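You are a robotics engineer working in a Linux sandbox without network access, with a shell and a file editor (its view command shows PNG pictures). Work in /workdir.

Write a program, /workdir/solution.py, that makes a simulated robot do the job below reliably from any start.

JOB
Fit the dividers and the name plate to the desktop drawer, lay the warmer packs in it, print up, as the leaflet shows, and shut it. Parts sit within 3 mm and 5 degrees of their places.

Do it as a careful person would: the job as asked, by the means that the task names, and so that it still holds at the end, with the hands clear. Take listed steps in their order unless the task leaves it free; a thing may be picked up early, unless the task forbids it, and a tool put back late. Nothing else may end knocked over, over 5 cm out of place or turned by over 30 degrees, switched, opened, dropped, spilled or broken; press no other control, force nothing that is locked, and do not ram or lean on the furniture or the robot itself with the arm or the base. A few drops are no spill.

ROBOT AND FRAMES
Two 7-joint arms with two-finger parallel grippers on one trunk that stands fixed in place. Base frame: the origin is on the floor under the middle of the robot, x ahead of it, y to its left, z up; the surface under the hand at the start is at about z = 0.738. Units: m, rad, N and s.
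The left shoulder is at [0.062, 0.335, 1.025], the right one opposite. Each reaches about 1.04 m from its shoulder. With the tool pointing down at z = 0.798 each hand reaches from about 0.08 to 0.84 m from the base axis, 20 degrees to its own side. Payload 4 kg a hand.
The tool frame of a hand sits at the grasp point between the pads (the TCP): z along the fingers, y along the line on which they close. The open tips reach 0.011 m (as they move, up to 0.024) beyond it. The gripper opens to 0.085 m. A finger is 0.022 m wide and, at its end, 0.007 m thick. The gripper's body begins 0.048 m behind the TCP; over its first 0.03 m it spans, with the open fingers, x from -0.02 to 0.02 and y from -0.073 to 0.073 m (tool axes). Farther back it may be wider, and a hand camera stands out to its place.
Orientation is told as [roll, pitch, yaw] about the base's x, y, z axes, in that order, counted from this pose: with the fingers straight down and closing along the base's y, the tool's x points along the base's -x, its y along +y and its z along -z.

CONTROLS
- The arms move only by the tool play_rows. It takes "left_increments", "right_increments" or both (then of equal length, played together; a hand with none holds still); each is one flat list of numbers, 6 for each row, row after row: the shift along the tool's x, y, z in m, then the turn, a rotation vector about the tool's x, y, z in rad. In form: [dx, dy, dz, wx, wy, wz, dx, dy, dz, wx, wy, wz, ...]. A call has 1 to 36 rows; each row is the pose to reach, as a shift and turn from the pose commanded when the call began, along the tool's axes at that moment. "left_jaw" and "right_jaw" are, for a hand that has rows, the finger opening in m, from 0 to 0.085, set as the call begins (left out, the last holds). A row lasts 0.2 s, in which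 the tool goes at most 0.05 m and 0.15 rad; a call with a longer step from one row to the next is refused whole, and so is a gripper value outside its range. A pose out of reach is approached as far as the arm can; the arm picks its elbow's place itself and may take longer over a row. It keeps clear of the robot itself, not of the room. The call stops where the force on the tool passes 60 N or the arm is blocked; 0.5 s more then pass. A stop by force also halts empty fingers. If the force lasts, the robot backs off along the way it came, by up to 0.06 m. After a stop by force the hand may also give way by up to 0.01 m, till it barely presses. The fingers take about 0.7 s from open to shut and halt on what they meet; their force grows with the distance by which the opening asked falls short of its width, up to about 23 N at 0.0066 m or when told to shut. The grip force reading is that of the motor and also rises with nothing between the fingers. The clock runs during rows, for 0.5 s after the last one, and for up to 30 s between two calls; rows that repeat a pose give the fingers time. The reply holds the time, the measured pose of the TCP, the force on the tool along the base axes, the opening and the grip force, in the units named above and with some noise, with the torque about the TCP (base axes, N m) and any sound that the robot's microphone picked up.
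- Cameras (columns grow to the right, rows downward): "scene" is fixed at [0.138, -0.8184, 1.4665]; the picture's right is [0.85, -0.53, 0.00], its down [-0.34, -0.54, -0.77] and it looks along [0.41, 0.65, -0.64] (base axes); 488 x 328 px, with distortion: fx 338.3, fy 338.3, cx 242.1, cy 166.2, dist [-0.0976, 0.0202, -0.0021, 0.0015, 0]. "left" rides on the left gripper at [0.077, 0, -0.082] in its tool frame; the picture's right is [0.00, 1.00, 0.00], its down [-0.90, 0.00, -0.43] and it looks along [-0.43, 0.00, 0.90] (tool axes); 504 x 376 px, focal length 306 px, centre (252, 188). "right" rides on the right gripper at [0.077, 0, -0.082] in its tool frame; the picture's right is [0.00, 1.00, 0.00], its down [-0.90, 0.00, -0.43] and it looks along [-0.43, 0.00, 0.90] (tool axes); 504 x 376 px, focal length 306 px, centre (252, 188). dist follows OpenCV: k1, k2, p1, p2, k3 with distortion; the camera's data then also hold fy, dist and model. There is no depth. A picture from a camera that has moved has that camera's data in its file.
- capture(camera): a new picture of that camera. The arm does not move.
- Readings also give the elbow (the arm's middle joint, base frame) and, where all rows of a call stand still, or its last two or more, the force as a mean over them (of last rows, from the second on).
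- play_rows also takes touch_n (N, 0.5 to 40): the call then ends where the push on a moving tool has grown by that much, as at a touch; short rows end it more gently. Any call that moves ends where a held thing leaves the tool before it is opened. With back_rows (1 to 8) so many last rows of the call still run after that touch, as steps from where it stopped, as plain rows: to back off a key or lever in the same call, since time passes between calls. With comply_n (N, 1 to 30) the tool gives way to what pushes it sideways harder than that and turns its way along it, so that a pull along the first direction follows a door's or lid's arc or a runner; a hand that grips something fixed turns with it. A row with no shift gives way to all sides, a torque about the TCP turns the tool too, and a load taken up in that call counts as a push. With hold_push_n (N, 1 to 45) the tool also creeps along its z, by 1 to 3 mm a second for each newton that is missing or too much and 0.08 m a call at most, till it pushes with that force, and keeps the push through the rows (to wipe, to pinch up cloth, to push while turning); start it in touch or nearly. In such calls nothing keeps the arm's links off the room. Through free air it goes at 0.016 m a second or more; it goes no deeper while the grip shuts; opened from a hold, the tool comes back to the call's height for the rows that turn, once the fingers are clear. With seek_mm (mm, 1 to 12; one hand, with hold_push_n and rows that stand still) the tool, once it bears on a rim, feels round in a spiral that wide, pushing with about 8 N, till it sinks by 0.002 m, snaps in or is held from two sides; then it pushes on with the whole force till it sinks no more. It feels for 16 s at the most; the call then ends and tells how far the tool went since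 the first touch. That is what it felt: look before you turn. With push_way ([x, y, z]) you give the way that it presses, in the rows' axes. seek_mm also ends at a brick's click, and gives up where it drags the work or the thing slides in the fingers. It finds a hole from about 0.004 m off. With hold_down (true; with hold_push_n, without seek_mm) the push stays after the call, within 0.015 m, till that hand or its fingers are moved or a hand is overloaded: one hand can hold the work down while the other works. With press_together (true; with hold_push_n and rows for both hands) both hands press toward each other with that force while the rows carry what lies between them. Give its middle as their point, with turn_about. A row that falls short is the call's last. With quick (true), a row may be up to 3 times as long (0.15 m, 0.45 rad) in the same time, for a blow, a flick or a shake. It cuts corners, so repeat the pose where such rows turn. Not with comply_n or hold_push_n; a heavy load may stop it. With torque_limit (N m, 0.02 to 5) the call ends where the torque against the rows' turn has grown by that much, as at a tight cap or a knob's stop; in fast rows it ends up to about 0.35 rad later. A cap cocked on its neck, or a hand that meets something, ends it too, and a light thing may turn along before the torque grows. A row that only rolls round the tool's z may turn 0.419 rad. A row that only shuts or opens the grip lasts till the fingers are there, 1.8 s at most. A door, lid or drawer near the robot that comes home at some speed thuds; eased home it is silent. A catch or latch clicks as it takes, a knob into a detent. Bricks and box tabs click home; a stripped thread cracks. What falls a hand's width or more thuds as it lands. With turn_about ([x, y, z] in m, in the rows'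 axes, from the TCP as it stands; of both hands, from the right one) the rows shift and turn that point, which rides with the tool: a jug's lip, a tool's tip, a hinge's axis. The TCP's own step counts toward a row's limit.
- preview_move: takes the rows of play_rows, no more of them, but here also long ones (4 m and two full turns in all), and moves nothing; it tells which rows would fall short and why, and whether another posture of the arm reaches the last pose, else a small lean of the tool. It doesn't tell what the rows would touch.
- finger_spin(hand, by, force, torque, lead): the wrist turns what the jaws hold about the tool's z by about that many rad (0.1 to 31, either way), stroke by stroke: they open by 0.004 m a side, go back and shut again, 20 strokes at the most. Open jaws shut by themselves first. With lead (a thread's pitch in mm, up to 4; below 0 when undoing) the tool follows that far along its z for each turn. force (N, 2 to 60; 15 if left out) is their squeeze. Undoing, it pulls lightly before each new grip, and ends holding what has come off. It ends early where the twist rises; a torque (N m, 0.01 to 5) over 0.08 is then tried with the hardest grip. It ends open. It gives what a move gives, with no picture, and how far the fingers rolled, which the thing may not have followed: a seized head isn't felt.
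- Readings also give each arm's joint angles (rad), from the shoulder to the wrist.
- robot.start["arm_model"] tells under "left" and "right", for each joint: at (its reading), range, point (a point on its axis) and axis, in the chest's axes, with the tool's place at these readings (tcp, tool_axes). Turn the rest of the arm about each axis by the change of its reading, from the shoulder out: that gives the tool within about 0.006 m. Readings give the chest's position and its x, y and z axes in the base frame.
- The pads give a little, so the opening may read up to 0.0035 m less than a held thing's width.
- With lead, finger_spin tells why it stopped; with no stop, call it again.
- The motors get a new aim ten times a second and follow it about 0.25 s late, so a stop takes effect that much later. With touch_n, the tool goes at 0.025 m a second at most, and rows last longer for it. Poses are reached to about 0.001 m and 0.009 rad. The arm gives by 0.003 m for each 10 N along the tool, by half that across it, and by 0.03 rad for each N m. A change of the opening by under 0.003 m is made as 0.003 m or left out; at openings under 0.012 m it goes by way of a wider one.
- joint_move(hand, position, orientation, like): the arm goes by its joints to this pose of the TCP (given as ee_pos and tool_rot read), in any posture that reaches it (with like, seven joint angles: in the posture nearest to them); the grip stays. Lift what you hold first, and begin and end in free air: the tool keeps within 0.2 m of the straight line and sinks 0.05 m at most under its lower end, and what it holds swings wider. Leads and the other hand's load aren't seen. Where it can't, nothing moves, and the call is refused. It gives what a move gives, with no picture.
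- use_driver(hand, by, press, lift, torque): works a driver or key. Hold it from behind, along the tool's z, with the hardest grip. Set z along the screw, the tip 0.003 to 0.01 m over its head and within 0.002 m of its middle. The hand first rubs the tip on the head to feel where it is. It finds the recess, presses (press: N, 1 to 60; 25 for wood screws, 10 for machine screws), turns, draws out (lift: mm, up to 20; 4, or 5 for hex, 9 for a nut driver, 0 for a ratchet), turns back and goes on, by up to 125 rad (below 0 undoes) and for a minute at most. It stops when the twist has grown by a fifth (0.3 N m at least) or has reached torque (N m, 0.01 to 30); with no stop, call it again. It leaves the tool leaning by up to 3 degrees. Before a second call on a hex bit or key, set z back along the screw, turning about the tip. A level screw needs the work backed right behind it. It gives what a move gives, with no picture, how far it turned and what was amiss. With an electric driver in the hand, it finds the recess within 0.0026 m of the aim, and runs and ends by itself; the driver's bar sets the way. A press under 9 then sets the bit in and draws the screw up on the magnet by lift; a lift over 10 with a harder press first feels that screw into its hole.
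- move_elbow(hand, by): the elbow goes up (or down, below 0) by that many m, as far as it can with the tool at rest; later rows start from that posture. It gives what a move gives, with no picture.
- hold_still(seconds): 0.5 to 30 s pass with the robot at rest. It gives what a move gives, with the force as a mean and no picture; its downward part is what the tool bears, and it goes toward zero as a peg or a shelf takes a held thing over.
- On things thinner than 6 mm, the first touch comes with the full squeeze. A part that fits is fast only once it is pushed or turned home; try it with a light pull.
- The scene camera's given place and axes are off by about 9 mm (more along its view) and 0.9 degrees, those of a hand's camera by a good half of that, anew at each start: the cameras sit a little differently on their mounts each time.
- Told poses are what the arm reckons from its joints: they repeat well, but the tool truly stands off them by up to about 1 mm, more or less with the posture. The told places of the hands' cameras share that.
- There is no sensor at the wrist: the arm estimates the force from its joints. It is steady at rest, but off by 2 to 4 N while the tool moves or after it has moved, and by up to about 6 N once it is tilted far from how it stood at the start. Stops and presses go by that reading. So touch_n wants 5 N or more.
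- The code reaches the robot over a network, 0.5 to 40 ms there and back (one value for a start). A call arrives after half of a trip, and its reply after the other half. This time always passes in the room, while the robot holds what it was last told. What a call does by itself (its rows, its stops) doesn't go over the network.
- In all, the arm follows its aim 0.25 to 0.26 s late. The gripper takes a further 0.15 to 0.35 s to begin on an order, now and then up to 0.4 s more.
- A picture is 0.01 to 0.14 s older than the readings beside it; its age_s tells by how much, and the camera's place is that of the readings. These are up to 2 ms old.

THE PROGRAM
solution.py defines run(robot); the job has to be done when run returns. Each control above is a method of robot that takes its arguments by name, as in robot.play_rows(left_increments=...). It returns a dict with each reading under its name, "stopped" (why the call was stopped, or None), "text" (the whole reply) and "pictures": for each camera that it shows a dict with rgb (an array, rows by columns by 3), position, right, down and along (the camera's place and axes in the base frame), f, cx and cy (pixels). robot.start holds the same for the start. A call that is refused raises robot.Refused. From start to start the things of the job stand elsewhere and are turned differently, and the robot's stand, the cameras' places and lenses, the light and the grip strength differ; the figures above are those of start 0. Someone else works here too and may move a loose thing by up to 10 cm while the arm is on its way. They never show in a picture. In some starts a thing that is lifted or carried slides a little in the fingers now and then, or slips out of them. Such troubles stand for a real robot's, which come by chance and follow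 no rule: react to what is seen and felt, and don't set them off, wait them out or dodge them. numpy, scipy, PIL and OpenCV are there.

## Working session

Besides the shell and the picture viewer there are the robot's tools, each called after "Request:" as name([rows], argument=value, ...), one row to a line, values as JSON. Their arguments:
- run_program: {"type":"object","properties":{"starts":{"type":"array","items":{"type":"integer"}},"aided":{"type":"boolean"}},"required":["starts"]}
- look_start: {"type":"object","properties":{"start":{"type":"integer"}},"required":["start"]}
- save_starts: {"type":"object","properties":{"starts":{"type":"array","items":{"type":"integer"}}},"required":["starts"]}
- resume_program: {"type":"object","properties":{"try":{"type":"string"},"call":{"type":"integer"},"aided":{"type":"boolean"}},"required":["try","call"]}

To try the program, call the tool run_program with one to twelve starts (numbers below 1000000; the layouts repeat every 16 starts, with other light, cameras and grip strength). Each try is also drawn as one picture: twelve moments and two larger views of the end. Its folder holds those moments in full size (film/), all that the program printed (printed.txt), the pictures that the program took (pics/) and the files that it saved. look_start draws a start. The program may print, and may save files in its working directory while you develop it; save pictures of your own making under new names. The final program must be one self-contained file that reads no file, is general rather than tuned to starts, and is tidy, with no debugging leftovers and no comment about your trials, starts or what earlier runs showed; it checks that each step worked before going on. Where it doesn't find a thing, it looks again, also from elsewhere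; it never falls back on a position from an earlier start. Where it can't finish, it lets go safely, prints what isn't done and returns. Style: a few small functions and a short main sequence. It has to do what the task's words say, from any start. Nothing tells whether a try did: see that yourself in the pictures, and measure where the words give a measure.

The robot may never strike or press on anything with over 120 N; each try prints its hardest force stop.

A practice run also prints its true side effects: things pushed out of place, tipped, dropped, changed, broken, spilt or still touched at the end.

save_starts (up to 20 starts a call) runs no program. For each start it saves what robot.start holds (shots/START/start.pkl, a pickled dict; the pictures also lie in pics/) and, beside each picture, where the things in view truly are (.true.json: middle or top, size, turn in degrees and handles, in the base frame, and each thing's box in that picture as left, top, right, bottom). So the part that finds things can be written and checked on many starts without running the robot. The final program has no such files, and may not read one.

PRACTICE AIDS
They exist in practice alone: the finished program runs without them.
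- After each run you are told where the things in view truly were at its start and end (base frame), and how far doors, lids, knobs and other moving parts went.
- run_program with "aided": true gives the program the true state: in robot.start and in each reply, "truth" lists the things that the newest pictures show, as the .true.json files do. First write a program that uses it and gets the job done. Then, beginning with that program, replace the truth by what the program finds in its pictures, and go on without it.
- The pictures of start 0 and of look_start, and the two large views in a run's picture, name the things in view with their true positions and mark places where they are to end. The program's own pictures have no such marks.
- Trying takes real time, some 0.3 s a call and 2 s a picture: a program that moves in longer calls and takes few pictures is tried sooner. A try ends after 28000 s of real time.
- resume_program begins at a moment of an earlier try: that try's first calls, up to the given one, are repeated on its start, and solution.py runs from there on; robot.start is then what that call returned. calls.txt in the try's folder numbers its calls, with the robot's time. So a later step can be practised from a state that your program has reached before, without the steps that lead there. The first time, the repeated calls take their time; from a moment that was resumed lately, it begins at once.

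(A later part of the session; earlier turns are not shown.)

```bash
cd /workdir && cat src/a_geometry.py src/c_arm.py src/g_packs.py
```

```text
"""Fits the dividers and the name plate to the desktop drawer, fills it with the warmer packs and shuts it.

The order is the leaflet's: long divider, short dividers, foot packs (back row), hand packs (front row),
name plate, shut. Things are measured by fitting models of their edges to the hand cameras' pictures.
Poses are 4 x 4 matrices in the base frame; lengths are in m, angles in rad.
"""
import collections
import contextlib
import functools
import itertools

import cv2
import numpy as np
from scipy.optimize import least_squares
from scipy.spatial.transform import Rotation

PI = np.pi


class Trouble(Exception):
    """A step could not be done."""


class OutOfReach(Trouble):
    """A hand stopped short of its aim without having met anything."""


class NoRoom(Trouble):
    """The fingers cannot get at a thing."""


# ---------------------------------------------------------------- poses

def shift(x=0.0, y=0.0, z=0.0):
    pose = np.eye(4)
    pose[:3, 3] = x, y, z
    return pose


def turn(x=0.0, y=0.0, z=0.0):
    pose = np.eye(4)
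    pose[:3, :3] = Rotation.from_rotvec([x, y, z]).as_matrix()
    return pose


def from_six(six):
    """The pose, or poses, of a shift and a rotation vector."""
    six = np.asarray(six, float)
    pose = np.zeros(six.shape[:-1] + (4, 4))
    pose[..., :3, :3], pose[..., :3, 3], pose[..., 3, 3] = Rotation.from_rotvec(six[..., 3:]).as_matrix(), six[..., :3], 1
    return pose


def to_six(pose):
    return np.r_[pose[:3, 3], Rotation.from_matrix(pose[:3, :3]).as_rotvec()]


def between(a, b):
    """Pose b in the axes of pose a."""
    return np.linalg.solve(a, b)


def apply(pose, points):
    return np.asarray(points) @ pose[:3, :3].T + pose[:3, 3]


def heading(pose):
    return np.arctan2(pose[1, 0], pose[0, 0])


def wrap(angle):
    return (angle + PI) % (2 * PI) - PI


def level(pose):
    return shift(*pose[:3, 3]) @ turn(z=heading(pose))


def at_height(pose, z):
    return shift(z=z - pose[2, 3]) @ pose


def gap(a, b):
    return np.linalg.norm(a[:2, 3] - b[:2, 3])


def span(reach, step):
    return np.arange(-round(reach / step), round(reach / step) + 1) * step


# ---------------------------------------------------------------- shapes

def box(x0, x1, y0, y1, z0, z1):
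    return np.sort([[x0, y0, z0], [x1, y1, z1]], axis=0)


def box_edges(groups, step):
    """Points and directions along the real edges of a body made of boxes; each group is of one material."""
    boxes = np.array([b for group in groups for b in group])
    material = np.array([i + 1 for i, group in enumerate(groups) for _ in group])
    points, directions = [], []
    for (low, high), axis, corner in itertools.product(boxes, range(3), ((0, 0), (0, 1), (1, 0), (1, 1))):
        count = max(1, round((high[axis] - low[axis]) / step))
        across = [k for k in range(3) if k != axis]
        share = np.zeros((count, 3))
        share[:, axis], share[:, across] = (np.arange(count) + 0.5) / count, corner
        line = low + share * (high - low)
        around = []
        for side in ((1, 1), (1, -1), (-1, -1), (-1, 1)):
            probe = (line + 2e-5 * np.array(side) @ np.eye(3)[across])[:, None]
            around.append((((probe > boxes[:, 0]) & (probe < boxes[:, 1])).all(2) * material).max(1))
        a, b, c, d = around
        real = ~((a == b) & (c == d) | (a == d) & (b == c)) & (np.min(around, 0) == 0)
        points += list(line[real])
        directions += [np.eye(3)[axis]] * real.sum()
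    return np.array(points), np.array(directions)


class Shape:
    """Solid boxes, which hide what is behind them, and points on the edges that show in a picture."""

    def __init__(self, *groups, step=0.003, edges=None):
        self.boxes = np.array([b for group in groups for b in group])
        self.half = self.boxes[:, 1].max(0)
        self.step = step
        self.points, self.directions = box_edges(groups, step) if edges is None else edges


class Thing:
    def __init__(self, name, shape, pose):
        self.name, self.shape, self.pose = name, shape, pose


def placed(things):
    """The boxes of things that stand square to their frame."""
    return [np.sort(apply(thing.pose, b), 0) for thing in things for b in thing.shape.boxes]


def inside(points, things):
    """Whether any of the points lies within one of the things."""
    for thing in things:
        own, boxes = apply(np.linalg.inv(thing.pose), points)[:, None], thing.shape.boxes
        boxes = boxes[((own.max(0) > boxes[:, 0]) & (own.min(0) < boxes[:, 1])).all(1)]
        if ((own > boxes[:, 0]) & (own < boxes[:, 1])).all(2).any():
            return True
    return False


NO_EDGES = (np.zeros((0, 3)), np.zeros((0, 3)))

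# The drawer's frame: origin in the middle of its floor, x toward its back, z up.
INNER_X, INNER_Y, WALL, WALL_TOP = 0.0953, 0.1803, 0.0068, 0.034
FRONT_X, FRONT_TOP, GUIDE_TOP = -0.114, 0.0535, 0.031
GUIDES_Y = (-0.09, 0.0, 0.09)
HOLDER_Y, HOLDER_FLOOR, HOLDER_TOP = -0.120, 0.009, 0.030
HANDLE_X, HANDLE_Z, HANDLE_BAR = -0.134, 0.018, 0.008
TABLE_Z, TRAVEL, CASE_X, CASE_TOP = -0.017, 0.200, 0.098, 0.055


def drawer_shape(*parts):
    x, y = INNER_X, INNER_Y
    body, guides = [box(-x, x, -y, y, -0.005, 0)], []
    holder = [box(-0.1205, FRONT_X, HOLDER_Y - 0.034, HOLDER_Y + 0.034, 0.004, HOLDER_FLOOR)]
    for s in (1, -1):
        body += [box(-x - WALL, x + WALL, s * y, s * (y + WALL), -0.005, WALL_TOP),
                 box(s * x, s * (x + WALL), -y, y, -0.005, WALL_TOP)]
        for near, far in ((0.0024, 0.0059), (-0.0024, -0.0059)):
            guides += [box(near, far, s * y, s * (y - 0.0045), 0, GUIDE_TOP)]
            guides += [box(s * x, s * (x - 0.0045), g + near, g + far, 0, GUIDE_TOP) for g in GUIDES_Y]
        holder += [box(-0.1205, -0.1187, HOLDER_Y + s * 0.034, HOLDER_Y + s * 0.0265, 0.004, HOLDER_TOP),
                   box(-0.1187, FRONT_X, HOLDER_Y + s * 0.034, HOLDER_Y + s * 0.031, 0.004, HOLDER_TOP)]
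    return Shape(body, [box(FRONT_X, -x - WALL, -0.1975, 0.1975, -0.013, FRONT_TOP)], guides + placed(parts), holder)


def divider_boxes(length, slots, side):
    """A divider about its middle, with flared slots of half its height in its upper (1) or lower (-1) side."""
    boxes = [box(-length / 2, length / 2, -0.002, 0.002, 0, -side * 0.016)]
    for gap, low, high in ((0.0024, 0, 0.0135), (0.004, 0.0135, 0.016)):
        cuts = [-length / 2] + [s + d for s in slots for d in (-gap, gap)] + [length / 2]
        boxes += [box(a, b, -0.002, 0.002, side * low, side * high) for a, b in zip(cuts[::2], cuts[1::2])]
    return boxes


def pack_shape():
    """A pack about its middle, x toward the top of its print. It is measured by the printed diamond."""
    corners = np.array([(0.0191, 0, 0), (0, 0.0232, 0), (-0.0191, 0, 0), (0, -0.0232, 0)]) + DIAMOND
    sides = np.roll(corners, -1, 0) - corners
    points = corners + np.linspace(0.1, 0.9, 17)[:, None, None] * sides
    edges = points.reshape(-1, 3), np.tile(sides / np.linalg.norm(sides[0]), (17, 1))
    return Shape([box(-0.043, 0.043, -0.028, 0.028, -0.01, 0.01)], step=0.0015, edges=edges)


def tray_boxes():
    """A tray about the middle of its foot."""
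    x, y, rim = 0.1925, 0.09, 0.005
    return [box(-x, x, -y, y, 0, TRAY_FLOOR)] + [b for s in (1, -1) for b in (
        box(-x, x, s * y, s * (y - rim), 0, 0.01), box(s * x, s * (x - rim), -y, y, 0, 0.01))]


TRAY_FLOOR = 0.006
DIAMOND = np.array([0.0023, 0, 0.01])
DRAWER = drawer_shape()
CASE = Shape([box(0, 0.215, -0.2, 0.2, CASE_TOP - 0.0095, CASE_TOP)]
             + [box(0, 0.215, s * 0.2, s * 0.1905, TABLE_Z, CASE_TOP) for s in (1, -1)])
LONG = Shape(divider_boxes(0.359, GUIDES_Y, 1), step=0.002)
SHORT = Shape(divider_boxes(0.189, [0.0], -1), step=0.002)
PLATE = Shape([box(-0.03, 0.03, -0.0015, 0.0015, -0.018, 0.018)], step=0.001)
PACK = pack_shape()
TABLE = Shape([box(-1, 1, -1, 1, TABLE_Z - 0.3, TABLE_Z - 0.001), box(FRONT_X, CASE_X, -0.187, 0.187, TABLE_Z, -0.001),
               box(CASE_X, 0.313, -0.2, 0.2, TABLE_Z, CASE_TOP - 0.001)], edges=NO_EDGES)        # with the hollows of the unit filled
FLOORS = (TABLE_Z, TABLE_Z + TRAY_FLOOR, 0, 0.02, 0.032, WALL_TOP, CASE_TOP)                    # where a part can lie flat

# The stands of the divider tray, in the tray's frame.
STANDS = [Thing("long divider", LONG, shift(0, -0.06, 0.022))] + [
    Thing("short divider", SHORT, shift(-0.08, y, 0.022)) for y in (-0.025, 0.01, 0.045)] + [
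    Thing("name plate", PLATE, shift(0.07, 0.03, 0.024) @ turn(z=PI / 2))]
FULL_TRAY = Shape(tray_boxes(), placed(STANDS))
BLOCKS = {LONG: (0.125, 0.139), SHORT: (0.0545, 0.0685), PLATE: (0, 0.02)}
TRAY = Shape(tray_boxes() + [np.sort(apply(stand.pose, box(*BLOCKS[stand.shape], 0.0025, 0.0075, -0.018, -0.005) * (x, y, 1)), 0)
                             for stand in STANDS for x in (1, -1) for y in (1, -1)])

# Where things go, in the drawer's frame.
DIVIDER_SEATS = [Thing("long divider", LONG, shift(0, 0, 0.016) @ turn(z=PI / 2))] + [
    Thing("short divider", SHORT, shift(0, y, 0.016)) for y in GUIDES_Y[::-1]]
PACK_SEATS = [Thing(name, PACK, shift(x, y, 0.01)) for name, x in (("foot warmer pack", 0.0485), ("hand warmer pack", -0.0485))
              for y in (0.1355, 0.045, -0.045, -0.1355)]
PLATE_SEAT = Thing("name plate", PLATE, shift(-0.1163, HOLDER_Y, HOLDER_FLOOR + 0.018) @ turn(z=PI / 2))
DIVIDED_DRAWER = drawer_shape(*DIVIDER_SEATS)


def tip_reach(opening):
    """How far the fingertips reach beyond the TCP."""
    return np.sqrt(0.0571 ** 2 - (opening / 2 - 0.0053) ** 2) - 0.0327


@functools.cache
def hand_points(opening):
    """Points on the fingers, the gripper's body and its camera, in the tool's frame."""
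    inner, tip = opening / 2, tip_reach(opening)
    profile = ((0, 0.007), (0.004, 0.008), (0.008, 0.011), (0.013, 0.013), (0.022, 0.013), (0.032, 0.013), (0.048, 0.028))
    fingers = [(x * (0.011 + back / 4), side * (inner + share * thick), tip - back) for back, thick in profile
               for x in span(1, 1 / 3) for side in (1, -1) for share in (0, 0.3, 0.65, 1)]
    body = [(x, y, z) for x, z, half in ((-0.02, -0.048, 0.073), (0.02, -0.048, 0.073), (-0.04, -0.08, 0.04), (0.095, -0.07, 0.045))
            for y in np.linspace(-half, half, 7)]
    return np.array(fingers + body)


def hand_shape(opening):
    inner, tip = opening / 2, tip_reach(opening)
    fingers = [b for s in (1, -1) for b in (
        box(-0.014, 0.014, s * (inner - 0.002), s * (inner + 0.016), tip - 0.04, tip + 0.003),
        box(-0.022, 0.022, s * (inner - 0.002), s * 0.075, -0.07, tip - 0.034))]
    return Shape(fingers + [box(-0.04, 0.04, -0.06, 0.06, -0.3, -0.05)], edges=NO_EDGES)


# ---------------------------------------------------------------- moving

DOWN = turn(y=PI)                               # the tool with its fingers down, at yaw 0
CAMERA_TILT = 0.4425
CAMERA = shift(0.077, 0, -0.082) @ turn(y=-CAMERA_TILT) @ turn(z=PI / 2)
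WIDE = 0.085
WRIST, UPPER_ARM = 0.31, 0.42                   # from the TCP to the wrist, and from the shoulder to the elbow
ARM_LENGTH = 0.722                              # the most that is asked from the shoulder to the wrist


def yaw_and_lean(tool):
    """Splits a tool's orientation into a turn about the vertical (0 to 2 pi) and a lean."""
    axis = np.cross([0, 0, -1], tool[:3, 2])
    size = np.linalg.norm(axis)
    lean = axis / (size + 1e-12) * np.arctan2(size, -tool[2, 2])
    return heading(turn(*-lean) @ tool @ DOWN) % (2 * PI), lean


def path(start, end, speed, spin=None):
    """Rows from start to end that ease in and out. The yaw never passes 0, near which the wrist's range ends."""
    (yaw, lean), (last_yaw, last_lean) = yaw_and_lean(start), yaw_and_lean(end)
    spin = last_yaw - yaw if spin is None else spin
    way = end[:3, 3] - start[:3, 3]
    rows = max(np.linalg.norm(way) / (0.2 * speed), (abs(spin) + np.linalg.norm(last_lean - lean)) / 0.14)
    count = int(np.ceil(rows)) + (2 if rows > 0.3 else 0)
    steps = np.minimum(np.minimum(np.arange(count), np.arange(count)[::-1]) + 1, 3) if count else np.ones(1)
    return [shift(*(start[:3, 3] + s * way)) @ turn(*(lean + s * (last_lean - lean))) @ turn(z=yaw + s * spin) @ DOWN
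            for s in np.cumsum(steps) / steps.sum()]


def viewpoint(point, distance, yaw, slant):
    """The tool pose whose camera looks down at the point, slanted toward yaw."""
    return shift(*point) @ turn(z=yaw) @ turn(y=-slant) @ DOWN @ turn(z=PI / 2) @ shift(z=-distance) @ np.linalg.inv(CAMERA)


class Arm:
    """One arm with its camera. It keeps the pose last commanded (aim), from which rows are counted."""

    def __init__(self, robot, side, readings):
        self.robot, self.side, self.readings = robot, side, readings
        self.sign = 1 if side == "left" else -1
        self.mount = np.eye(4)
        self.aim = self.pose
        self.load = None
        model = robot.start["arm_model"][side]
        self.shoulder = np.add(robot.start["chest position"], model["point"][1])
        self.wrist_sign = np.sign(np.dot(model["axis"][6], model["tool_axes"][2]))

    def read(self, name, side=None):
        return np.array(self.readings[f"{side or self.side}_{name}"], float)

    def pose_of(self, side):
        roll, pitch, yaw = self.read("tool_rot", side)
        return shift(*self.read("ee_pos", side)) @ turn(z=yaw) @ turn(y=pitch) @ turn(x=roll) @ DOWN

    @property
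    def pose(self):
        return self.pose_of(self.side)

    def hand_of(self, side):
        return Thing("hand", hand_shape(float(self.read("opening", side))), self.pose_of(side))

    @property
    def hand(self):
        return self.hand_of(self.side)

    def reaches(self, tool, spare=0.0):
        return 0.28 < np.linalg.norm(apply(tool, [0, 0, -WRIST]) - self.shoulder) < ARM_LENGTH - spare

    def at_ease(self, tool):
        """Whether the arm gets there without its elbow passing over the shoulder, which would wind it up."""
        return self.reaches(tool, 0.01) and np.linalg.norm(apply(tool, [0, 0, -WRIST]) - self.shoulder - [0, 0, UPPER_ARM]) > 0.39

    def easy_yaw(self, point):
        """The tool's yaw over the point with the wrist in the middle of its range."""
        return PI + np.arctan2(point[1] - self.shoulder[1], point[0] - self.shoulder[0])

    def leant(self, tool, point, angle):
        """The tool pose, tipped about the point so that the wrist comes nearer to the shoulder."""
        axis = np.cross(np.subtract(point, self.shoulder), [0, 0, 1])
        return shift(*point) @ turn(*(angle * axis / np.linalg.norm(axis))) @ np.linalg.inv(shift(*point)) @ tool

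    def play(self, poses, jaw=None, **options):
        """Plays the poses as rows. Tells whether all of them were played."""
        for first in range(0, len(poses), 36):
            chunk = poses[first:first + 36]
            order = {f"{self.side}_increments": [float(v) for p in chunk for v in to_six(between(self.aim, p))]}
            if jaw is not None:
                order[f"{self.side}_jaw"] = float(np.clip(jaw, 0, WIDE))
            reply = self.robot.play_rows(**order, **options)
            self.readings.update(reply)
            if reply["stopped"] or "out of reach" in reply["text"]:
                self.aim = self.pose
                if "left the tool" in reply["text"]:
                    self.forget_load()
                    raise Trouble("it slipped out of the fingers")
                return False
            self.aim = chunk[-1]
        return True

    def slide(self, target, speed=0.05, **options):
        """A straight move that may touch something."""
        return self.play(path(self.aim, target, speed), **options)

    def move(self, target, speed=0.22, jaw=None):
        """A straight move through free air, checked against the measured pose."""
        for _ in range(4):
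            self.play(path(self.aim, target, speed) + [target], jaw)
            miss = to_six(between(target, self.pose))
            if np.linalg.norm(miss[:3]) < 0.0015 and np.linalg.norm(miss[3:]) < 0.013:
                self.aim = self.aim @ from_six(0.3 * to_six(between(self.aim, self.pose)))
                return
            self.aim = self.pose
            if self.readings["stopped"]:
                raise Trouble(f"the {self.side} hand meets something")
        raise OutOfReach(f"the {self.side} hand does not get to {np.round(target[:3, 3], 3)}")

    def approach(self, target):
        """A slow move between things, which is to touch none of them."""
        if not self.slide(target, 0.025, touch_n=8):
            raise Trouble(f"the {self.side} fingers meet something")

    def rise(self, z, **options):
        if self.aim[2, 3] < z - 0.002:
            self.move(at_height(self.aim, z), **options)

    def travel(self, target, clear, **options):
        """Goes to the target without coming lower on the way across than the height clear."""
        self.rise(clear)
        self.move(at_height(target, max(clear, target[2, 3])), **options)
        if target[2, 3] < clear:
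            self.move(target, **options)

    def grip(self, opening):
        """Sets the fingers, waits for them and gives their opening."""
        self.play([self.aim] * 3, opening)
        return float(self.read("opening"))

    def forget_load(self):
        """Notes where the held thing was when it left the fingers."""
        if self.load:
            self.load.thing.pose, self.load = self.pose @ np.linalg.inv(self.load.hold), None

    def release(self, opening):
        self.forget_load()
        return self.grip(opening)

    def unwind(self):
        """Turns the hand till its camera is on the far side, which is the middle of the wrist's range."""
        spin = PI - yaw_and_lean(self.aim)[0]
        spin = min((spin, spin - 2 * PI, spin + 2 * PI),
                   key=lambda s: abs(self.read("joint angles")[6] - self.wrist_sign * s))
        self.play(path(self.aim, shift(*self.aim[:3, 3]) @ turn(z=PI) @ DOWN, 0.2, spin))

    def look_at(self, point, distance, yaw, slant, clear):
        """A view of the point, from as near to the given viewpoint as the arm gets."""
        tools = [self.leant(viewpoint(point, distance, yaw, slant), point, lean) for lean in sorted(span(0.88, 0.04), key=abs)]
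        with contextlib.suppress(OutOfReach):
            self.travel(next(filter(self.at_ease, tools), tools[0]), clear, jaw=WIDE)
        return self.look()

    def look(self):
        picture = self.robot.capture(camera=self.side)["pictures"][self.side]
        return View(picture, self, [self.hand_of("left"), self.hand_of("right")])


# ---------------------------------------------------------------- packs

def stray_packs(bench, view):
    """The packs in the view that are not laid yet."""
    laid = [thing.pose for thing in bench.contents() if thing.shape is PACK]
    return [pack for pack in find_packs(view, bench.height(0.012))
            if all(gap(pack.pose, pose) > 0.008 or pack.pose[2, 3] > pose[2, 3] + 0.012 for pose in laid)]


def study_pack(bench, arm, pack):
    """Measures a pack that may lie any way, from several sides."""
    views = bench.look_round(arm, pack, 0.26)
    spots = np.stack(np.meshgrid(span(0.04, 0.003), span(0.04, 0.003), span(0.045, 0.003) + 0.04), -1)
    spots = apply(at_height(level(pack.pose), bench.height(0)), spots.reshape(len(spots), -1, 3))
    purple = sum(cv2.remap(diamonds(view, bench.height(0.02)), np.float32(view.project(spots)), None, cv2.INTER_LINEAR)
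                   for view in views)
    pack.pose = shift(*spots.reshape(-1, 3)[purple.argmax()]) @ shift(z=-DIAMOND[2])
    share = search(pack, views, (0.005, 0.005, 0.003, 0.6, 0.6, PI / 2), TUMBLED)
    note("studied", share, between(bench.drawer.pose, pack.pose))
    if share < 0.5:
        raise Trouble(f"the {pack.name} is not where it was")
    read_print(pack, max(views, key=lambda view: fit(pack, [view], FIXED, (), [1.5])))


def seek_pack(bench, name, seats):
    """Looks round for a loose pack of this kind; after a mishap, first for the one that was being handled."""
    arm, lost = bench.right, bench.loose
    spots = [(0.07, -0.33), (0.1, -0.5), (0.05, -0.15), (0.25, -0.35), (-0.08, -0.35), (0.0, 0.05)]
    if lost:
        spots.insert(0, between(bench.drawer.pose, lost.pose)[:2, 3])
    for x, y in spots:
        seen = stray_packs(bench, bench.view_drawer(arm, (x, y, 0), 0.42))
        wanted = sorted((pack for pack in seen if pack.name == name),
                        key=lambda pack: gap(pack.pose, lost.pose if lost else shift(2, -0.3)))
        note("packs", name, len(wanted), len(seen))
        for pack in wanted:
            bench.loose, bench.packs = pack, [other for other in seen if other is not pack]
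            if lost:
                study_pack(bench, arm, pack)
            if lost or pack is wanted[-1] or plan_grasp(arm, pack, seats, bench.obstacles()):
                return pack
    raise Trouble(f"no {name} is to be seen")


def locate_pack(bench, arm, pack, view):
    """Measures a pack from close by, or from farther off if glare hides its print or it has been moved."""
    start, expected = arm.aim, pack.pose
    share = search(pack, [view], (0.015, 0.015, 0.012, 0, 0, 0.15), LYING)
    note("pack share", share)
    if share > 0.7:
        read_print(pack, view)
    else:
        pack.pose, opening = expected, arm.read("opening")
        study_pack(bench, arm, pack)
        arm.travel(start, bench.height(0.11), jaw=opening)
    if pack.pose[2, 2] > np.cos(0.06):
        pack.pose = level(pack.pose)


def carry_pack(bench, arm, pack, seat):
    grasp = take(bench, arm, pack, both_ways(bench, seat), locate_pack)
    arm.slide(shift(z=0.025) @ arm.aim)
    arm.travel(shift(z=0.062) @ grasp.seat @ grasp.hold, (grasp.seat @ grasp.hold)[2, 3] + 0.07, speed=0.15)
    pack.pose = p0 = arm.pose @ np.linalg.inv(grasp.hold)
    share = search(pack, [arm.look()], (0.015, 0.002, 0.012, 0.2, 0.4, 0), (0.005, 0.001, 0.005, 0.03, 0.05, 0.005))
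    note("pack in hand", share, between(p0, pack.pose))
    if share < 0.7:
        raise Trouble(f"the {pack.name} is not to be seen in the fingers")
    hold = between(pack.pose @ turn(x=-to_six(between(p0, pack.pose))[3]), arm.pose)
    tool = grasp.seat @ hold
    arm.move(shift(z=0.058) @ tool, 0.05)
    arm.slide(tool, 0.025, touch_n=8)
    note("pack down", between(tool, arm.pose), arm.read("ft_force"))
    if arm.pose[2, 3] > tool[2, 3] + 0.012:
        raise Trouble(f"the {pack.name} does not go into its cell")
    note("open", arm.release(0.058), arm.read("ft_force"))
    arm.slide(shift(z=0.018) @ arm.aim, 0.03)
    arm.grip(0.052)
    arm.slide(shift(z=0.05) @ arm.aim, 0.08)


def miss_in_cell(bench, seat, view):
    """How far the pack on the floor of a cell lies from its place; None if the view does not tell."""
    place = bench.drawer.pose @ seat.pose
    pack = Thing("pack", PACK, place)
    share = search(pack, [view], (0.008, 0.016, 0, 0, 0, 0.15), SLIDING, [bench.drawer])
    read_print(pack, view)
    note("LAID", pack.name, share, between(place, pack.pose))
    if share > 0.7 and pack.name == seat.name:
        return max(gap(place, pack.pose), 0.035 * abs(between(place, pack.pose)[1, 0]))
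    return None


def lay_pack(bench, name):
    arm, free = bench.right, [seat for seat in PACK_SEATS if seat.name == name and seat not in bench.fitted]
    if bench.loose:
        look_over(bench, arm)
    slide_drawer(bench, TRAVEL)
    pack = seek_pack(bench, name, both_ways(bench, free[0]))
    seat = min(free, key=lambda seat: min(gap(bench.drawer.pose @ seat.pose, pack.pose), 0.05))
    try:
        carry_pack(bench, arm, pack, seat)
        pack.pose = bench.drawer.pose @ seat.pose
    except NoRoom:
        drag_clear(bench, arm, pack, both_ways(bench, seat))
    miss = miss_in_cell(bench, seat, look_over(bench, arm, [pack]))
    if miss is None:
        miss = miss_in_cell(bench, seat, bench.view_drawer(arm, seat.pose[:3, 3], 0.25, slant=0.3))
    if miss is None or miss > 0.0024:
        raise Trouble(f"a {name} does not lie in its place")
    bench.tick_off(seat)
```

```bash
cd /workdir && cat src/b_vision.py ex9.py; cat t55.py
```

```text
# ---------------------------------------------------------------- seeing

BINS = 12                                       # directions that edges are sorted into
ON_TABLE = (0.01, 0.01, 0.005, 0, 0, 0.05)      # how far a fit may shift and turn a thing, by its own axes
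ANY_WAY = (0.01, 0.01, 0.01, 0.02, 0.02, 0.05)
LYING = (0.01, 0.01, 0.03, 0.02, 0.02, 0.05)
TUMBLED = (0.01, 0.01, 0.01, 0.1, 0.1, 0.1)
SLIDING = (0.005, 0.005, 0.0003, 0, 0, 0.02)
ALONG_X = (0.005, 0, 0, 0, 0, 0)
IN_STAND = (0, 0.004, 0.0005, 0.05, 0, 0.04)
FLAT = (0.01, 0.0002, 0.01, 0.002, 0.1, 0.001)
IN_SEAT = (0.0005, 0.0005, 0.002, 0.02, 0.01, 0.002)
IN_HAND = (0.005, 0.0005, 0.005, 0.01, 0.05, 0.005)
FIXED = (0,) * 6
LOOSE_MOUNT = (0.006,) * 3 + (0.012,) * 3


def find_edges(light):
    """For each direction, how surely (0 to 1) an edge runs that way through each pixel."""
    smooth = cv2.GaussianBlur(light, (0, 0), 0.7)
    gx, gy = (cv2.Sobel(smooth, cv2.CV_32F, *order) / 8 for order in ((1, 0), (0, 1)))
    xx, yy, xy = (cv2.GaussianBlur(p.sum(2), (0, 0), 0.7) for p in (gx * gx, gy * gy, gx * gy))
    strength = np.hypot(xx - yy, 2 * xy) ** 0.75
    across = np.arctan2(2 * xy, xx - yy) / 2
    return np.array([strength / (strength + 0.03 ** 1.5) * np.sin(across - k * PI / BINS) ** 16 for k in range(BINS)])


class View:
    """A picture of a hand's camera. The arm holds the correction to the camera's told place."""

    def __init__(self, picture, arm, hands):
        self.arm, self.hands = arm, hands
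        self.told = shift(*picture["position"])
        self.told[:3, :3] = Rotation.from_matrix(
            np.array([picture["right"], picture["down"], picture["along"]]).T).as_matrix()
        self.focal, self.centre = picture["f"], np.array([picture["cx"], picture["cy"]]) - 0.5
        rgb = np.asarray(picture["rgb"], np.float32)
        self.rgb = cv2.GaussianBlur(rgb * np.float32(140 / np.percentile(rgb, 80)), (0, 0), 0.6)
        self.size = np.array(rgb.shape[1::-1])

    @property
    def pose(self):
        return self.told @ self.arm.mount

    def pixels(self, seen):
        """Pixels of points that are given in the camera's axes."""
        return seen[..., :2] / np.maximum(seen[..., 2:], 1e-3) * self.focal + self.centre

    def project(self, points):
        return self.pixels(apply(np.linalg.inv(self.pose), points))

    def on_plane(self, pixels, z):
        """Where the rays through these pixels meet the level plane at height z."""
        rays = np.c_[(np.atleast_2d(pixels) - self.centre) / self.focal, np.ones(len(np.atleast_2d(pixels)))]
        rays, eye = rays @ self.pose[:3, :3].T, self.pose[:3, 3]
        return eye + rays * (z - eye[2]) / np.minimum(rays[:, 2:], -1e-3)

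    def frames(self, pixels, margin=6):
        return ((pixels > margin) & (pixels < self.size - 1 - margin)).all(-1)

    def shows(self, points, things):
        """Which points lie in the picture and behind none of the things or hands."""
        shown = self.frames(self.project(points))
        for thing in list(things) + self.hands:
            back = np.linalg.inv(thing.pose)
            start = apply(back, points[shown])[:, None]
            ray = apply(back, self.pose[:3, 3]) - start + 1e-12
            a = (thing.shape.boxes[:, 0] + 1e-5 - start) / ray
            b = (thing.shape.boxes[:, 1] - 1e-5 - start) / ray
            enter, leave = np.minimum(a, b).max(2), np.maximum(a, b).min(2)
            shown[shown] = ~((leave > np.maximum(enter, 0)) & (enter < 1)).any(1)
        return shown

    def sample(self, pixels):
        grid = pixels.reshape(len(pixels), -1, 2).astype(np.float32)
        colours = cv2.remap(self.rgb, grid, None, cv2.INTER_CUBIC, borderMode=cv2.BORDER_REPLICATE)
        return colours.reshape(pixels.shape[:-1] + (3,))

    def edges(self):
        return find_edges(np.log(self.rgb + 30))

    def keep_changes(self, earlier, z):
        """Wipes out the edges that an earlier view from the same place had too."""
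        pixels = np.stack(np.meshgrid(*map(np.arange, self.size)), -1)
        old = np.log(abs(earlier.sample(earlier.project(self.on_plane(pixels.reshape(-1, 2), z)).reshape(pixels.shape))) + 30)
        new = np.log(self.rgb + 30)
        fresh = np.minimum(self.edges, find_edges(new - old))
        new, old = (cv2.GaussianBlur(light, (0, 0), 1) for light in (new - np.median(new - old, (0, 1)), old))
        change = np.maximum(new - cv2.dilate(old, None), cv2.erode(old, None) - new).max(2)
        self.edges = fresh * np.clip(cv2.dilate(cv2.blur(change, (3, 3)), np.ones((7, 7))) / 0.06 - 0.5, 0, 1)

    def edge_maps(self, slack):
        """The edges, widened by slack pixels. The border stands for all that is out of the picture."""
        disc = cv2.getStructuringElement(cv2.MORPH_ELLIPSE, (2 * slack + 1,) * 2)
        maps = np.array([cv2.GaussianBlur(cv2.dilate(edges, disc), (0, 0), 0.3 + slack / 2) for edges in self.edges])
        maps[:, [0, -1]] = maps[:, :, [0, -1]] = 0.2
        return maps


def outline(view, thing, others):
    """The thing's edge points that show in the view: their numbers, pixels and directions there."""
    points = apply(thing.pose, thing.shape.points)
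    index = np.flatnonzero(view.shows(points, [thing, *others]))
    pixels = view.project(points[index])
    run = view.project(points[index] + thing.shape.step * thing.shape.directions[index] @ thing.pose[:3, :3].T)
    return index, pixels, run - pixels


def match_edges(view, thing, others, reach):
    """Looks across the thing's edges for edges in the picture, within reach pixels.

    Gives the model's points, the pixels found, the normals there and weights (0 where none was found).
    """
    index, pixels, run = outline(view, thing, others)
    length = np.linalg.norm(run, axis=1, keepdims=True) + 1e-9
    along = run / length
    normal = along[:, ::-1] * [1, -1]
    aside = abs(normal @ pixels.T - (normal * pixels).sum(1, keepdims=True))
    ahead = abs(along @ pixels.T - (along * pixels).sum(1, keepdims=True))
    alone = ~((aside > 0.7) & (aside < 2.2) & (ahead < 0.6 * length) & (abs(along @ along.T) > 0.9)).any(1)
    index, pixels, along, normal = index[alone], pixels[alone], along[alone], normal[alone]
    if not len(index):
        return np.zeros((0, 3)), pixels, normal, np.zeros(0)
    offsets = span(reach + 1.5, 0.5)
    grid = (pixels[:, None, None] + offsets[:, None, None] * normal[:, None, None]
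            + span(2, 1)[:, None] * along[:, None, None])
    profile = view.sample(grid).mean(2)
    slope = np.linalg.norm(profile[:, 4:] - profile[:, :-4], axis=2)
    if thing.shape is PACK:                     # only the step into the dark diamond counts, in linear light
        light = 70 * (np.maximum(profile.max(2), 0) / 160) ** 2.5
        slope = light[:, :-4] - light[:, 4:]
    before, here, after, offsets = slope[:, :-2], slope[:, 1:-1], slope[:, 2:], offsets[3:-3]
    merit = ((here >= before) & (here > after)) * np.minimum(here, 40) * np.exp(-0.5 * (offsets / reach) ** 2)
    best = np.arange(len(index)), merit.argmax(1)
    found = merit[best] > 5
    fine = 0.25 * (before - after)[best] / np.minimum((before - 2 * here + after)[best], -1e-6)
    offset = np.where(found, offsets[best[1]] + fine, 0)
    return thing.shape.points[index], pixels + offset[:, None] * normal, normal, found * np.minimum(here[best] / 20, 1)


def edge_equations(view, pose, points, found, normal):
    """The misfit in pixels, and how it changes with the thing's pose and with the camera's mount."""
    relative = between(view.pose, pose)
    seen = apply(relative, points)
    pull = view.focal / seen[:, 2:] * np.c_[normal, -(normal * seen[:, :2]).sum(1) / seen[:, 2]]
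    own = pull @ relative[:3, :3]
    return (((view.pixels(seen) - found) * normal).sum(1),
            np.c_[own, np.cross(points, own), -pull, -np.cross(seen, pull)])


def fit(thing, views, freedom, others=(), reaches=(4, 2.5, 1.5), arm=None):
    """Moves the thing till its edges lie on the pictures'; if an arm is given, its camera's mount too.

    Gives the share of the thing's edges in view that were found.
    """
    scale = np.r_[freedom, LOOSE_MOUNT if arm else np.zeros(6)]
    moved = np.zeros(12)
    for reach in reaches:
        matches = [match_edges(view, thing, others, reach) for view in views]
        weight = np.concatenate([m[3] for m in matches])
        if len(weight) < 12:
            return 0.0
        for tolerance in np.geomspace(reach, reach / 4, 5):
            parts = [edge_equations(view, thing.pose, *m[:3]) for view, m in zip(views, matches)]
            misfit, slopes = np.concatenate([p[0] for p in parts]), np.vstack([p[1] for p in parts]) * scale
            weighted = slopes.T * (weight ** 2 / (1 + (misfit / tolerance) ** 2))
            step = -np.linalg.solve(weighted @ slopes + np.eye(12), weighted @ misfit + moved)
            moved += step
            thing.pose = thing.pose @ from_six((step * scale)[:6])
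            if arm:
                arm.mount = arm.mount @ from_six((step * scale)[6:])
    return float(np.mean((weight > 0) & (abs(misfit) < 1)))


def scan(thing, view, poses, slack, others=(), count=160):
    """For each of many poses, how well (0 to 1) the thing's edges would lie on edges of the picture."""
    maps = view.edge_maps(slack)
    index, pixels, run = outline(view, thing, others)
    if not len(index):
        return np.zeros(len(poses))
    cell, crowd = np.unique(pixels // 6 @ [1, 1000], return_inverse=True, return_counts=True)[1:]
    worth = np.cumsum(np.minimum(np.linalg.norm(run, axis=1), 12 / crowd[cell]))
    index = index[np.searchsorted(worth, (np.arange(count) + 0.5) / count * worth[-1])]
    points = thing.shape.points[index]
    ends = np.c_[np.r_[points, points + 0.002 * thing.shape.directions[index]], np.ones(2 * count)].T
    scores = []
    for chunk in np.array_split(np.linalg.inv(view.pose) @ poses, 1 + len(poses) // 1000):
        x, y, z = (chunk[:, :3].reshape(-1, 4) @ ends).astype(np.float32).reshape(len(chunk), 3, -1).swapaxes(0, 1)
        zoom = float(view.focal) / np.maximum(z, 1e-3)
        (u, u_next), (v, v_next) = np.split(x * zoom, 2, 1), np.split(y * zoom, 2, 1)
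        direction = np.rint(np.arctan2(v_next - v, u_next - u) * (BINS / PI)).astype(int) % BINS
        column, row = (np.clip(np.rint(w + float(middle)), 0, int(size) - 1).astype(int)
                       for w, middle, size in zip((u, v), view.centre, view.size))
        scores.append(maps[direction, row, column].mean(1))
    return np.concatenate(scores)


def search(thing, views, extent, freedom, others=()):
    """Seeks the thing within extent (shifts and turns, by its own axes), from coarse to fine, then fits it.

    Gives the share of its edges that were found.
    """
    extent, random = np.array(extent, float), np.random.default_rng(0)
    pixel = min(np.linalg.norm(between(view.pose, thing.pose)[:3, 3]) / view.focal for view in views)
    half = thing.shape.half
    unit = pixel / np.r_[1, 1, 1, np.sqrt(half @ half - half ** 2)] * (extent > 0)
    slack = 2
    while np.prod(1 + 2 * np.round(extent / (2 * slack * unit + 1e-9))) > 150000:
        slack += 1
    axes = [span(reach, 2 * slack * step + 1e-9) for reach, step in zip(extent, unit)]
    trials = np.stack(np.meshgrid(*axes), -1).reshape(-1, 6)
    while True:
        poses = thing.pose @ from_six(trials)
        scores = sum(scan(thing, view, poses, slack, others, 120 if len(poses) > 9000 else 300) for view in views)
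        order = np.argsort(0.01 * len(views) * ((trials / (extent + 1e-9)) ** 4).sum(1) - scores)
        if slack == 0:
            break
        kept = trials[order[:30 * slack]]
        trials = np.r_[kept, np.resize(kept, (4000, 6)) + random.normal(0, 0.7 * slack, (4000, 6)) * unit]
        slack = slack * 2 // 3
    thing.pose = poses[order[0]]
    return fit(thing, views, freedom, others, (7, 4, 2, 1.5) if thing.shape is PACK else (2.5, 1.5, 1.5))


def align_ends(part, views, reach, others=()):
    """Shifts a part along its length, of which only its ends and slots tell, till these lie on edges."""
    offsets, merit = span(reach, 0.00025), 0
    for view in views:
        index, pixels, run = outline(view, part, others)
        across = part.shape.directions[index, 0] == 0
        if across.any():
            length = np.linalg.norm(run[across], axis=1) + 1e-9
            normal = run[across, ::-1] * [1, -1] / length[:, None]
            spots = view.project(apply(part.pose, part.shape.points[index[across]] + offsets[:, None, None] * [1, 0, 0]))
            step = np.linalg.norm(view.sample(spots + 0.7 * normal) - view.sample(spots - 0.7 * normal), axis=2)
            merit = merit + step ** 2 / (step ** 2 + 12 ** 2) @ length
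    part.pose = part.pose @ shift(offsets[np.argmax((merit + 1) * (1 - 0.3 * (offsets / reach) ** 2))])


def calibrate(arm, thing, views, others):
    """Finds how the arm's camera sits on its mount, and the thing's pose, from views from several sides."""
    points, seen = thing.shape.points[::20], []
    for view in views:
        alone = Thing(thing.name, thing.shape, thing.pose)
        search(alone, [view], (0.02, 0.02, 0.02, 0, 0, 0.03), ANY_WAY, others)
        shown = points[view.shows(apply(alone.pose, points), others)]
        seen.append((shown, view.project(apply(alone.pose, shown))))

    def misfit(change):
        arm.mount, pose = from_six(change[:6]), thing.pose @ shift(*change[6:9]) @ turn(z=change[9])
        return np.concatenate([(view.project(apply(pose, shown)) - pixels).ravel()
                               for view, (shown, pixels) in zip(views, seen)] + [change[:6] / LOOSE_MOUNT])

    change = least_squares(misfit, np.zeros(10), loss="soft_l1", x_scale=0.01).x
    arm.mount, thing.pose = from_six(change[:6]), thing.pose @ shift(*change[6:9]) @ turn(z=change[9])
    return fit(thing, views, ON_TABLE, others, (3, 3, 2, 2, 1.5), arm)


def print_at(view, pose, xs, ys):
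    """The colours on a grid over a pack's top."""
    grid = np.stack(np.meshgrid(xs, ys, [PACK.half[2]], indexing="ij"), -1)[:, :, 0]
    return view.sample(view.project(apply(pose, grid)))


def read_print(pack, view):
    """Tells the pack's kind by its colour, and its ends apart by the dark and light bands printed near them."""
    def bands(pose):
        light = np.log(print_at(view, pose, (-0.0305, -0.0278, 0.0278, 0.0305), span(0.02, 0.001)).sum(2).mean(1) + 30)
        return light @ [1, -1, -1, 1]

    pack.pose = max((pack.pose, pack.pose @ shift(2 * DIAMOND[0]) @ turn(z=PI)), key=bands)
    red, green, _ = np.median(print_at(view, pack.pose, (-0.016, -0.012, 0.016, 0.02), (-0.02, -0.016, 0.016, 0.02)), (0, 1))
    pack.name = "foot warmer pack" if red > green else "hand warmer pack"


def diamonds(view, z):
    """How much each pixel looks like the middle of a pack's purple diamond that lies at about height z."""
    size = 0.01 * view.focal / (view.pose[2, 3] - z)
    tint = np.float32(np.log(view.rgb + 25) @ [1, -2, 1])
    return cv2.GaussianBlur(tint, (0, 0), size) - cv2.GaussianBlur(tint, (0, 0), 2 * size)


def find_packs(view, z):
    """The packs in the view whose tops are at about height z."""
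    purple, packs = diamonds(view, z), []
    for row, column in np.argwhere((purple == cv2.dilate(purple, np.ones((41, 41)))) & (purple > 0.06)):
        pack = Thing("pack", PACK, shift(*view.on_plane((column, row), z)[0]) @ shift(*-DIAMOND))
        if view.frames(np.array([column, row]), 16) and (
                search(pack, [view], (0.008, 0.008, 0, 0, 0, PI / 2), LYING) > 0.6 or purple[row, column] > 0.1):
            read_print(pack, view)
            packs.append(pack)
    return packs


@functools.cache
def lettering():
    """The name on the plate, at four pixels to the millimetre."""
    sheet = np.zeros((48, 184), np.float32)
    for letter, left, right in zip("WARMERS", (4, 30, 55, 80, 111, 135, 161), (36, 55, 80, 111, 133, 160, 179)):
        glyph = cv2.putText(np.zeros((120, 140), np.uint8), letter, (10, 100), cv2.FONT_HERSHEY_TRIPLEX, 4, 255, 7)
        x, y, w, h = cv2.boundingRect(glyph)
        sheet[12:36, left:right] -= cv2.resize(glyph[y:y + h, x:x + w], (right - left, 24), interpolation=cv2.INTER_AREA)
    return cv2.GaussianBlur(sheet, (0, 0), 2)


def read_name(view, pose):
    """How well (up to 1) the name shows, upright and within 2 mm of where it would be on a plate in this pose."""
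    side = np.sign(between(pose, view.pose)[1, 3])
    z, x = np.meshgrid(-span(0.008, 0.00025), -side * span(0.025, 0.00025), indexing="ij")
    face = view.sample(view.project(apply(pose, np.stack([x, np.full_like(x, side * PLATE.half[1]), z], -1))))
    return float(cv2.matchTemplate(face[:, :, 1].copy(), lettering(), cv2.TM_CCOEFF_NORMED).max())


def likeness(part, pose, view, others):
    """How well the view shows the part in this pose, with its slots or its name the right way up."""
    edges = scan(Thing(part.name, part.shape, pose), view, pose[None], 0, others, 600)[0]
    return (edges + read_name(view, pose)) / 2 if part.shape is PLATE else edges



# dev only: opens the fingers once per step while carrying, to exercise the recovery
_travel = Arm.travel; _dropped = set(); _SEED = 0; _ONLY = range(99); _LAST = 99; _RISE = 0.4; _TILT = 0; _FRAC = (0.2, 0.95)
def _travel2(arm, target, clear, **o):
    import sys
    if not (arm.load and sys._getframe(1).f_code.co_name in ('fit_part', 'carry_pack')) or _STEP[0] in _dropped or _STEP[0] not in _ONLY:
        return _travel(arm, target, clear, **o)
    _dropped.add(_STEP[0]); rng = np.random.default_rng(int(abs(target[0, 3]) * 1e3) + 1000 * _SEED + 77 * _STEP[0])
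    tilt = rng.normal(0, _TILT), rng.normal(0, 0.6 * _TILT)
    if rng.random() < _RISE:
        z = arm.aim[2, 3] + rng.uniform(0.2, 1) * (clear - arm.aim[2, 3]); arm.slide(at_height(arm.aim, z) @ turn(*np.multiply(tilt, 0.6))); note('DROP rise', z - arm.load.pick[2, 3])
        arm.release(arm.read("opening") + 0.006)
    else:
        arm.rise(clear); rows = path(arm.aim, at_height(target, clear), o['speed']); k = max(3, int(rng.uniform(*_FRAC) * len(rows)))
        rows = [r @ turn(*np.multiply(tilt, min(1, (i + 1) / 10))) for i, r in enumerate(rows)]
        arm.play(rows[:k - 2]); note('DROP travel', k / len(rows))
        with contextlib.suppress(Trouble): arm.play(rows[k - 2:k + 2], arm.read("opening") + 0.008)
        arm.forget_load()
    raise Trouble("dev drop")
Arm.travel = _travel2
_persist0 = persist
def persist(bench, step, *d):
    if _STEP[0] <= _LAST: return _persist0(bench, step, *d)
from t31 import *
import sys
R=Run(sys.argv[1]); ims=[]
for k in [k for k in sorted(R.V) if int(sys.argv[2])<=k<=int(sys.argv[3])][:6]:
    v=R.V[k]; ims.append(draw(v,[],1)); print(k,[(t['name'][:5],t['centre'],t['yaw'],t['tilt']) for t in v.truth or [] if t.get('tilt',0)>3])
while len(ims)%3: ims.append(ims[0]*0)
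cv2.imwrite('my/d1.png',np.vstack([np.hstack(ims[i:i+3]) for i in range(0,len(ims),3)]))
```

```bash
cd /workdir && ls runs | tail -8; cut -c1-150 runs/033_start3/notes.txt | grep -v "calibrated\|measure drawer\| opening\| side \|slide" | awk '$1>=130 && $1<=215'
```

```text
029_start40
030_start40
031_start24
032_start24
033_start12
033_start2
033_start3
033_start5
139 part 0.994
142 part 0.9947
142 located short divider [0.0 -0.2 0.0 0.0 0.0 -0.7] (0 0 0) 0.018
144 part 0.9672
144 located short divider [-0.0 0.2 -0.0 0.0 0.0 -0.3] (0 0 0) 0.018
147 grip 0.0039 (19.7) (0.2 -0.8 -0.7) [0.1 -0.5 -0.2 -0.0 0.0 -2.4]
151 DROP travel 0.6154
152 RETRY fit_part dev drop
164 change 1.32
170 way up (1.76 1.93)
170 FALLEN short divider 0.896 [-2.1 205.4 -14.7 -1570.9 -23.8 23.7]
170 drag short divider [-2.1 205.4 -14.7 -1570.9 -23.8 23.7] [-2.9 229.4 -14.7 -1570.9 -23.8 23.7]
173 drag touch [0.2 -0.4 -1.0 0.0 4.0 -1.9] [0.2 -0.4 -1.0 0.0 4.0 -1.9] (-0.4 0 1)
174 dragged [0.7 -0.2 -0.8 -0.0 2.0 0.1] (1.1 -2.5 7.3)
175 RETRY fit_part the fingers cannot get at the short divider
186 change 1.252
192 way up (2.59 2.6)
192 FALLEN short divider 0.9883 [4.4 378.6 5.7 -19.1 3.1 -155.5]
195 part 1
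195 located short divider [0.0 -1.1 0.0 19.3 -1.6 -0.8] (-0.02 0 0) 0.018
197 part 0.7961
197 located short divider [-0.0 -0.2 0.0 0.0 0.0 -1.9] (0 0 0) 0.018
200 grip 0.0039 (19.2) (-1.5 0.9 0.7) [-0.4 0.6 0.3 -0.0 -3.0 -3.6]
208 in hand 0.9358 [0.2 -0.3 1.0 5.8 -1.6 4.8]
211 entered 0.9007 [0.2 -0.0 -0.4 0.0 -0.5 0.0] [-0.2 0.0 0.3 3.8 -1.7 -2.9] (0.3 -0.7 -1)
212 down [-0.3 -0.1 1.5 3.8 -0.7 -2.9] (-0.6 -1.1 5.4)
```

```bash
cd /workdir && python t55.py 033_start3 176 192; grep -n "tray" runs/033_start3/notes.txt | head; python - <<'E'
from t58 import *
E
```

```text
179 [('short', [0.495, 0.273, 0.747], 5.0, 90)]
181 [('short', [0.495, 0.273, 0.747], 5.0, 90)]
183 [('short', [0.495, 0.273, 0.747], 5.0, 90)]
185 [('short', [0.495, 0.273, 0.747], 5.0, 90)]
187 [('short', [0.495, 0.273, 0.747], 5.0, 90)]
189 [('short', [0.495, 0.273, 0.747], 5.0, 90)]
5:34 tray 0.8998 [572.7 404.3 745.7 0.0 0.0 -90.0]
```

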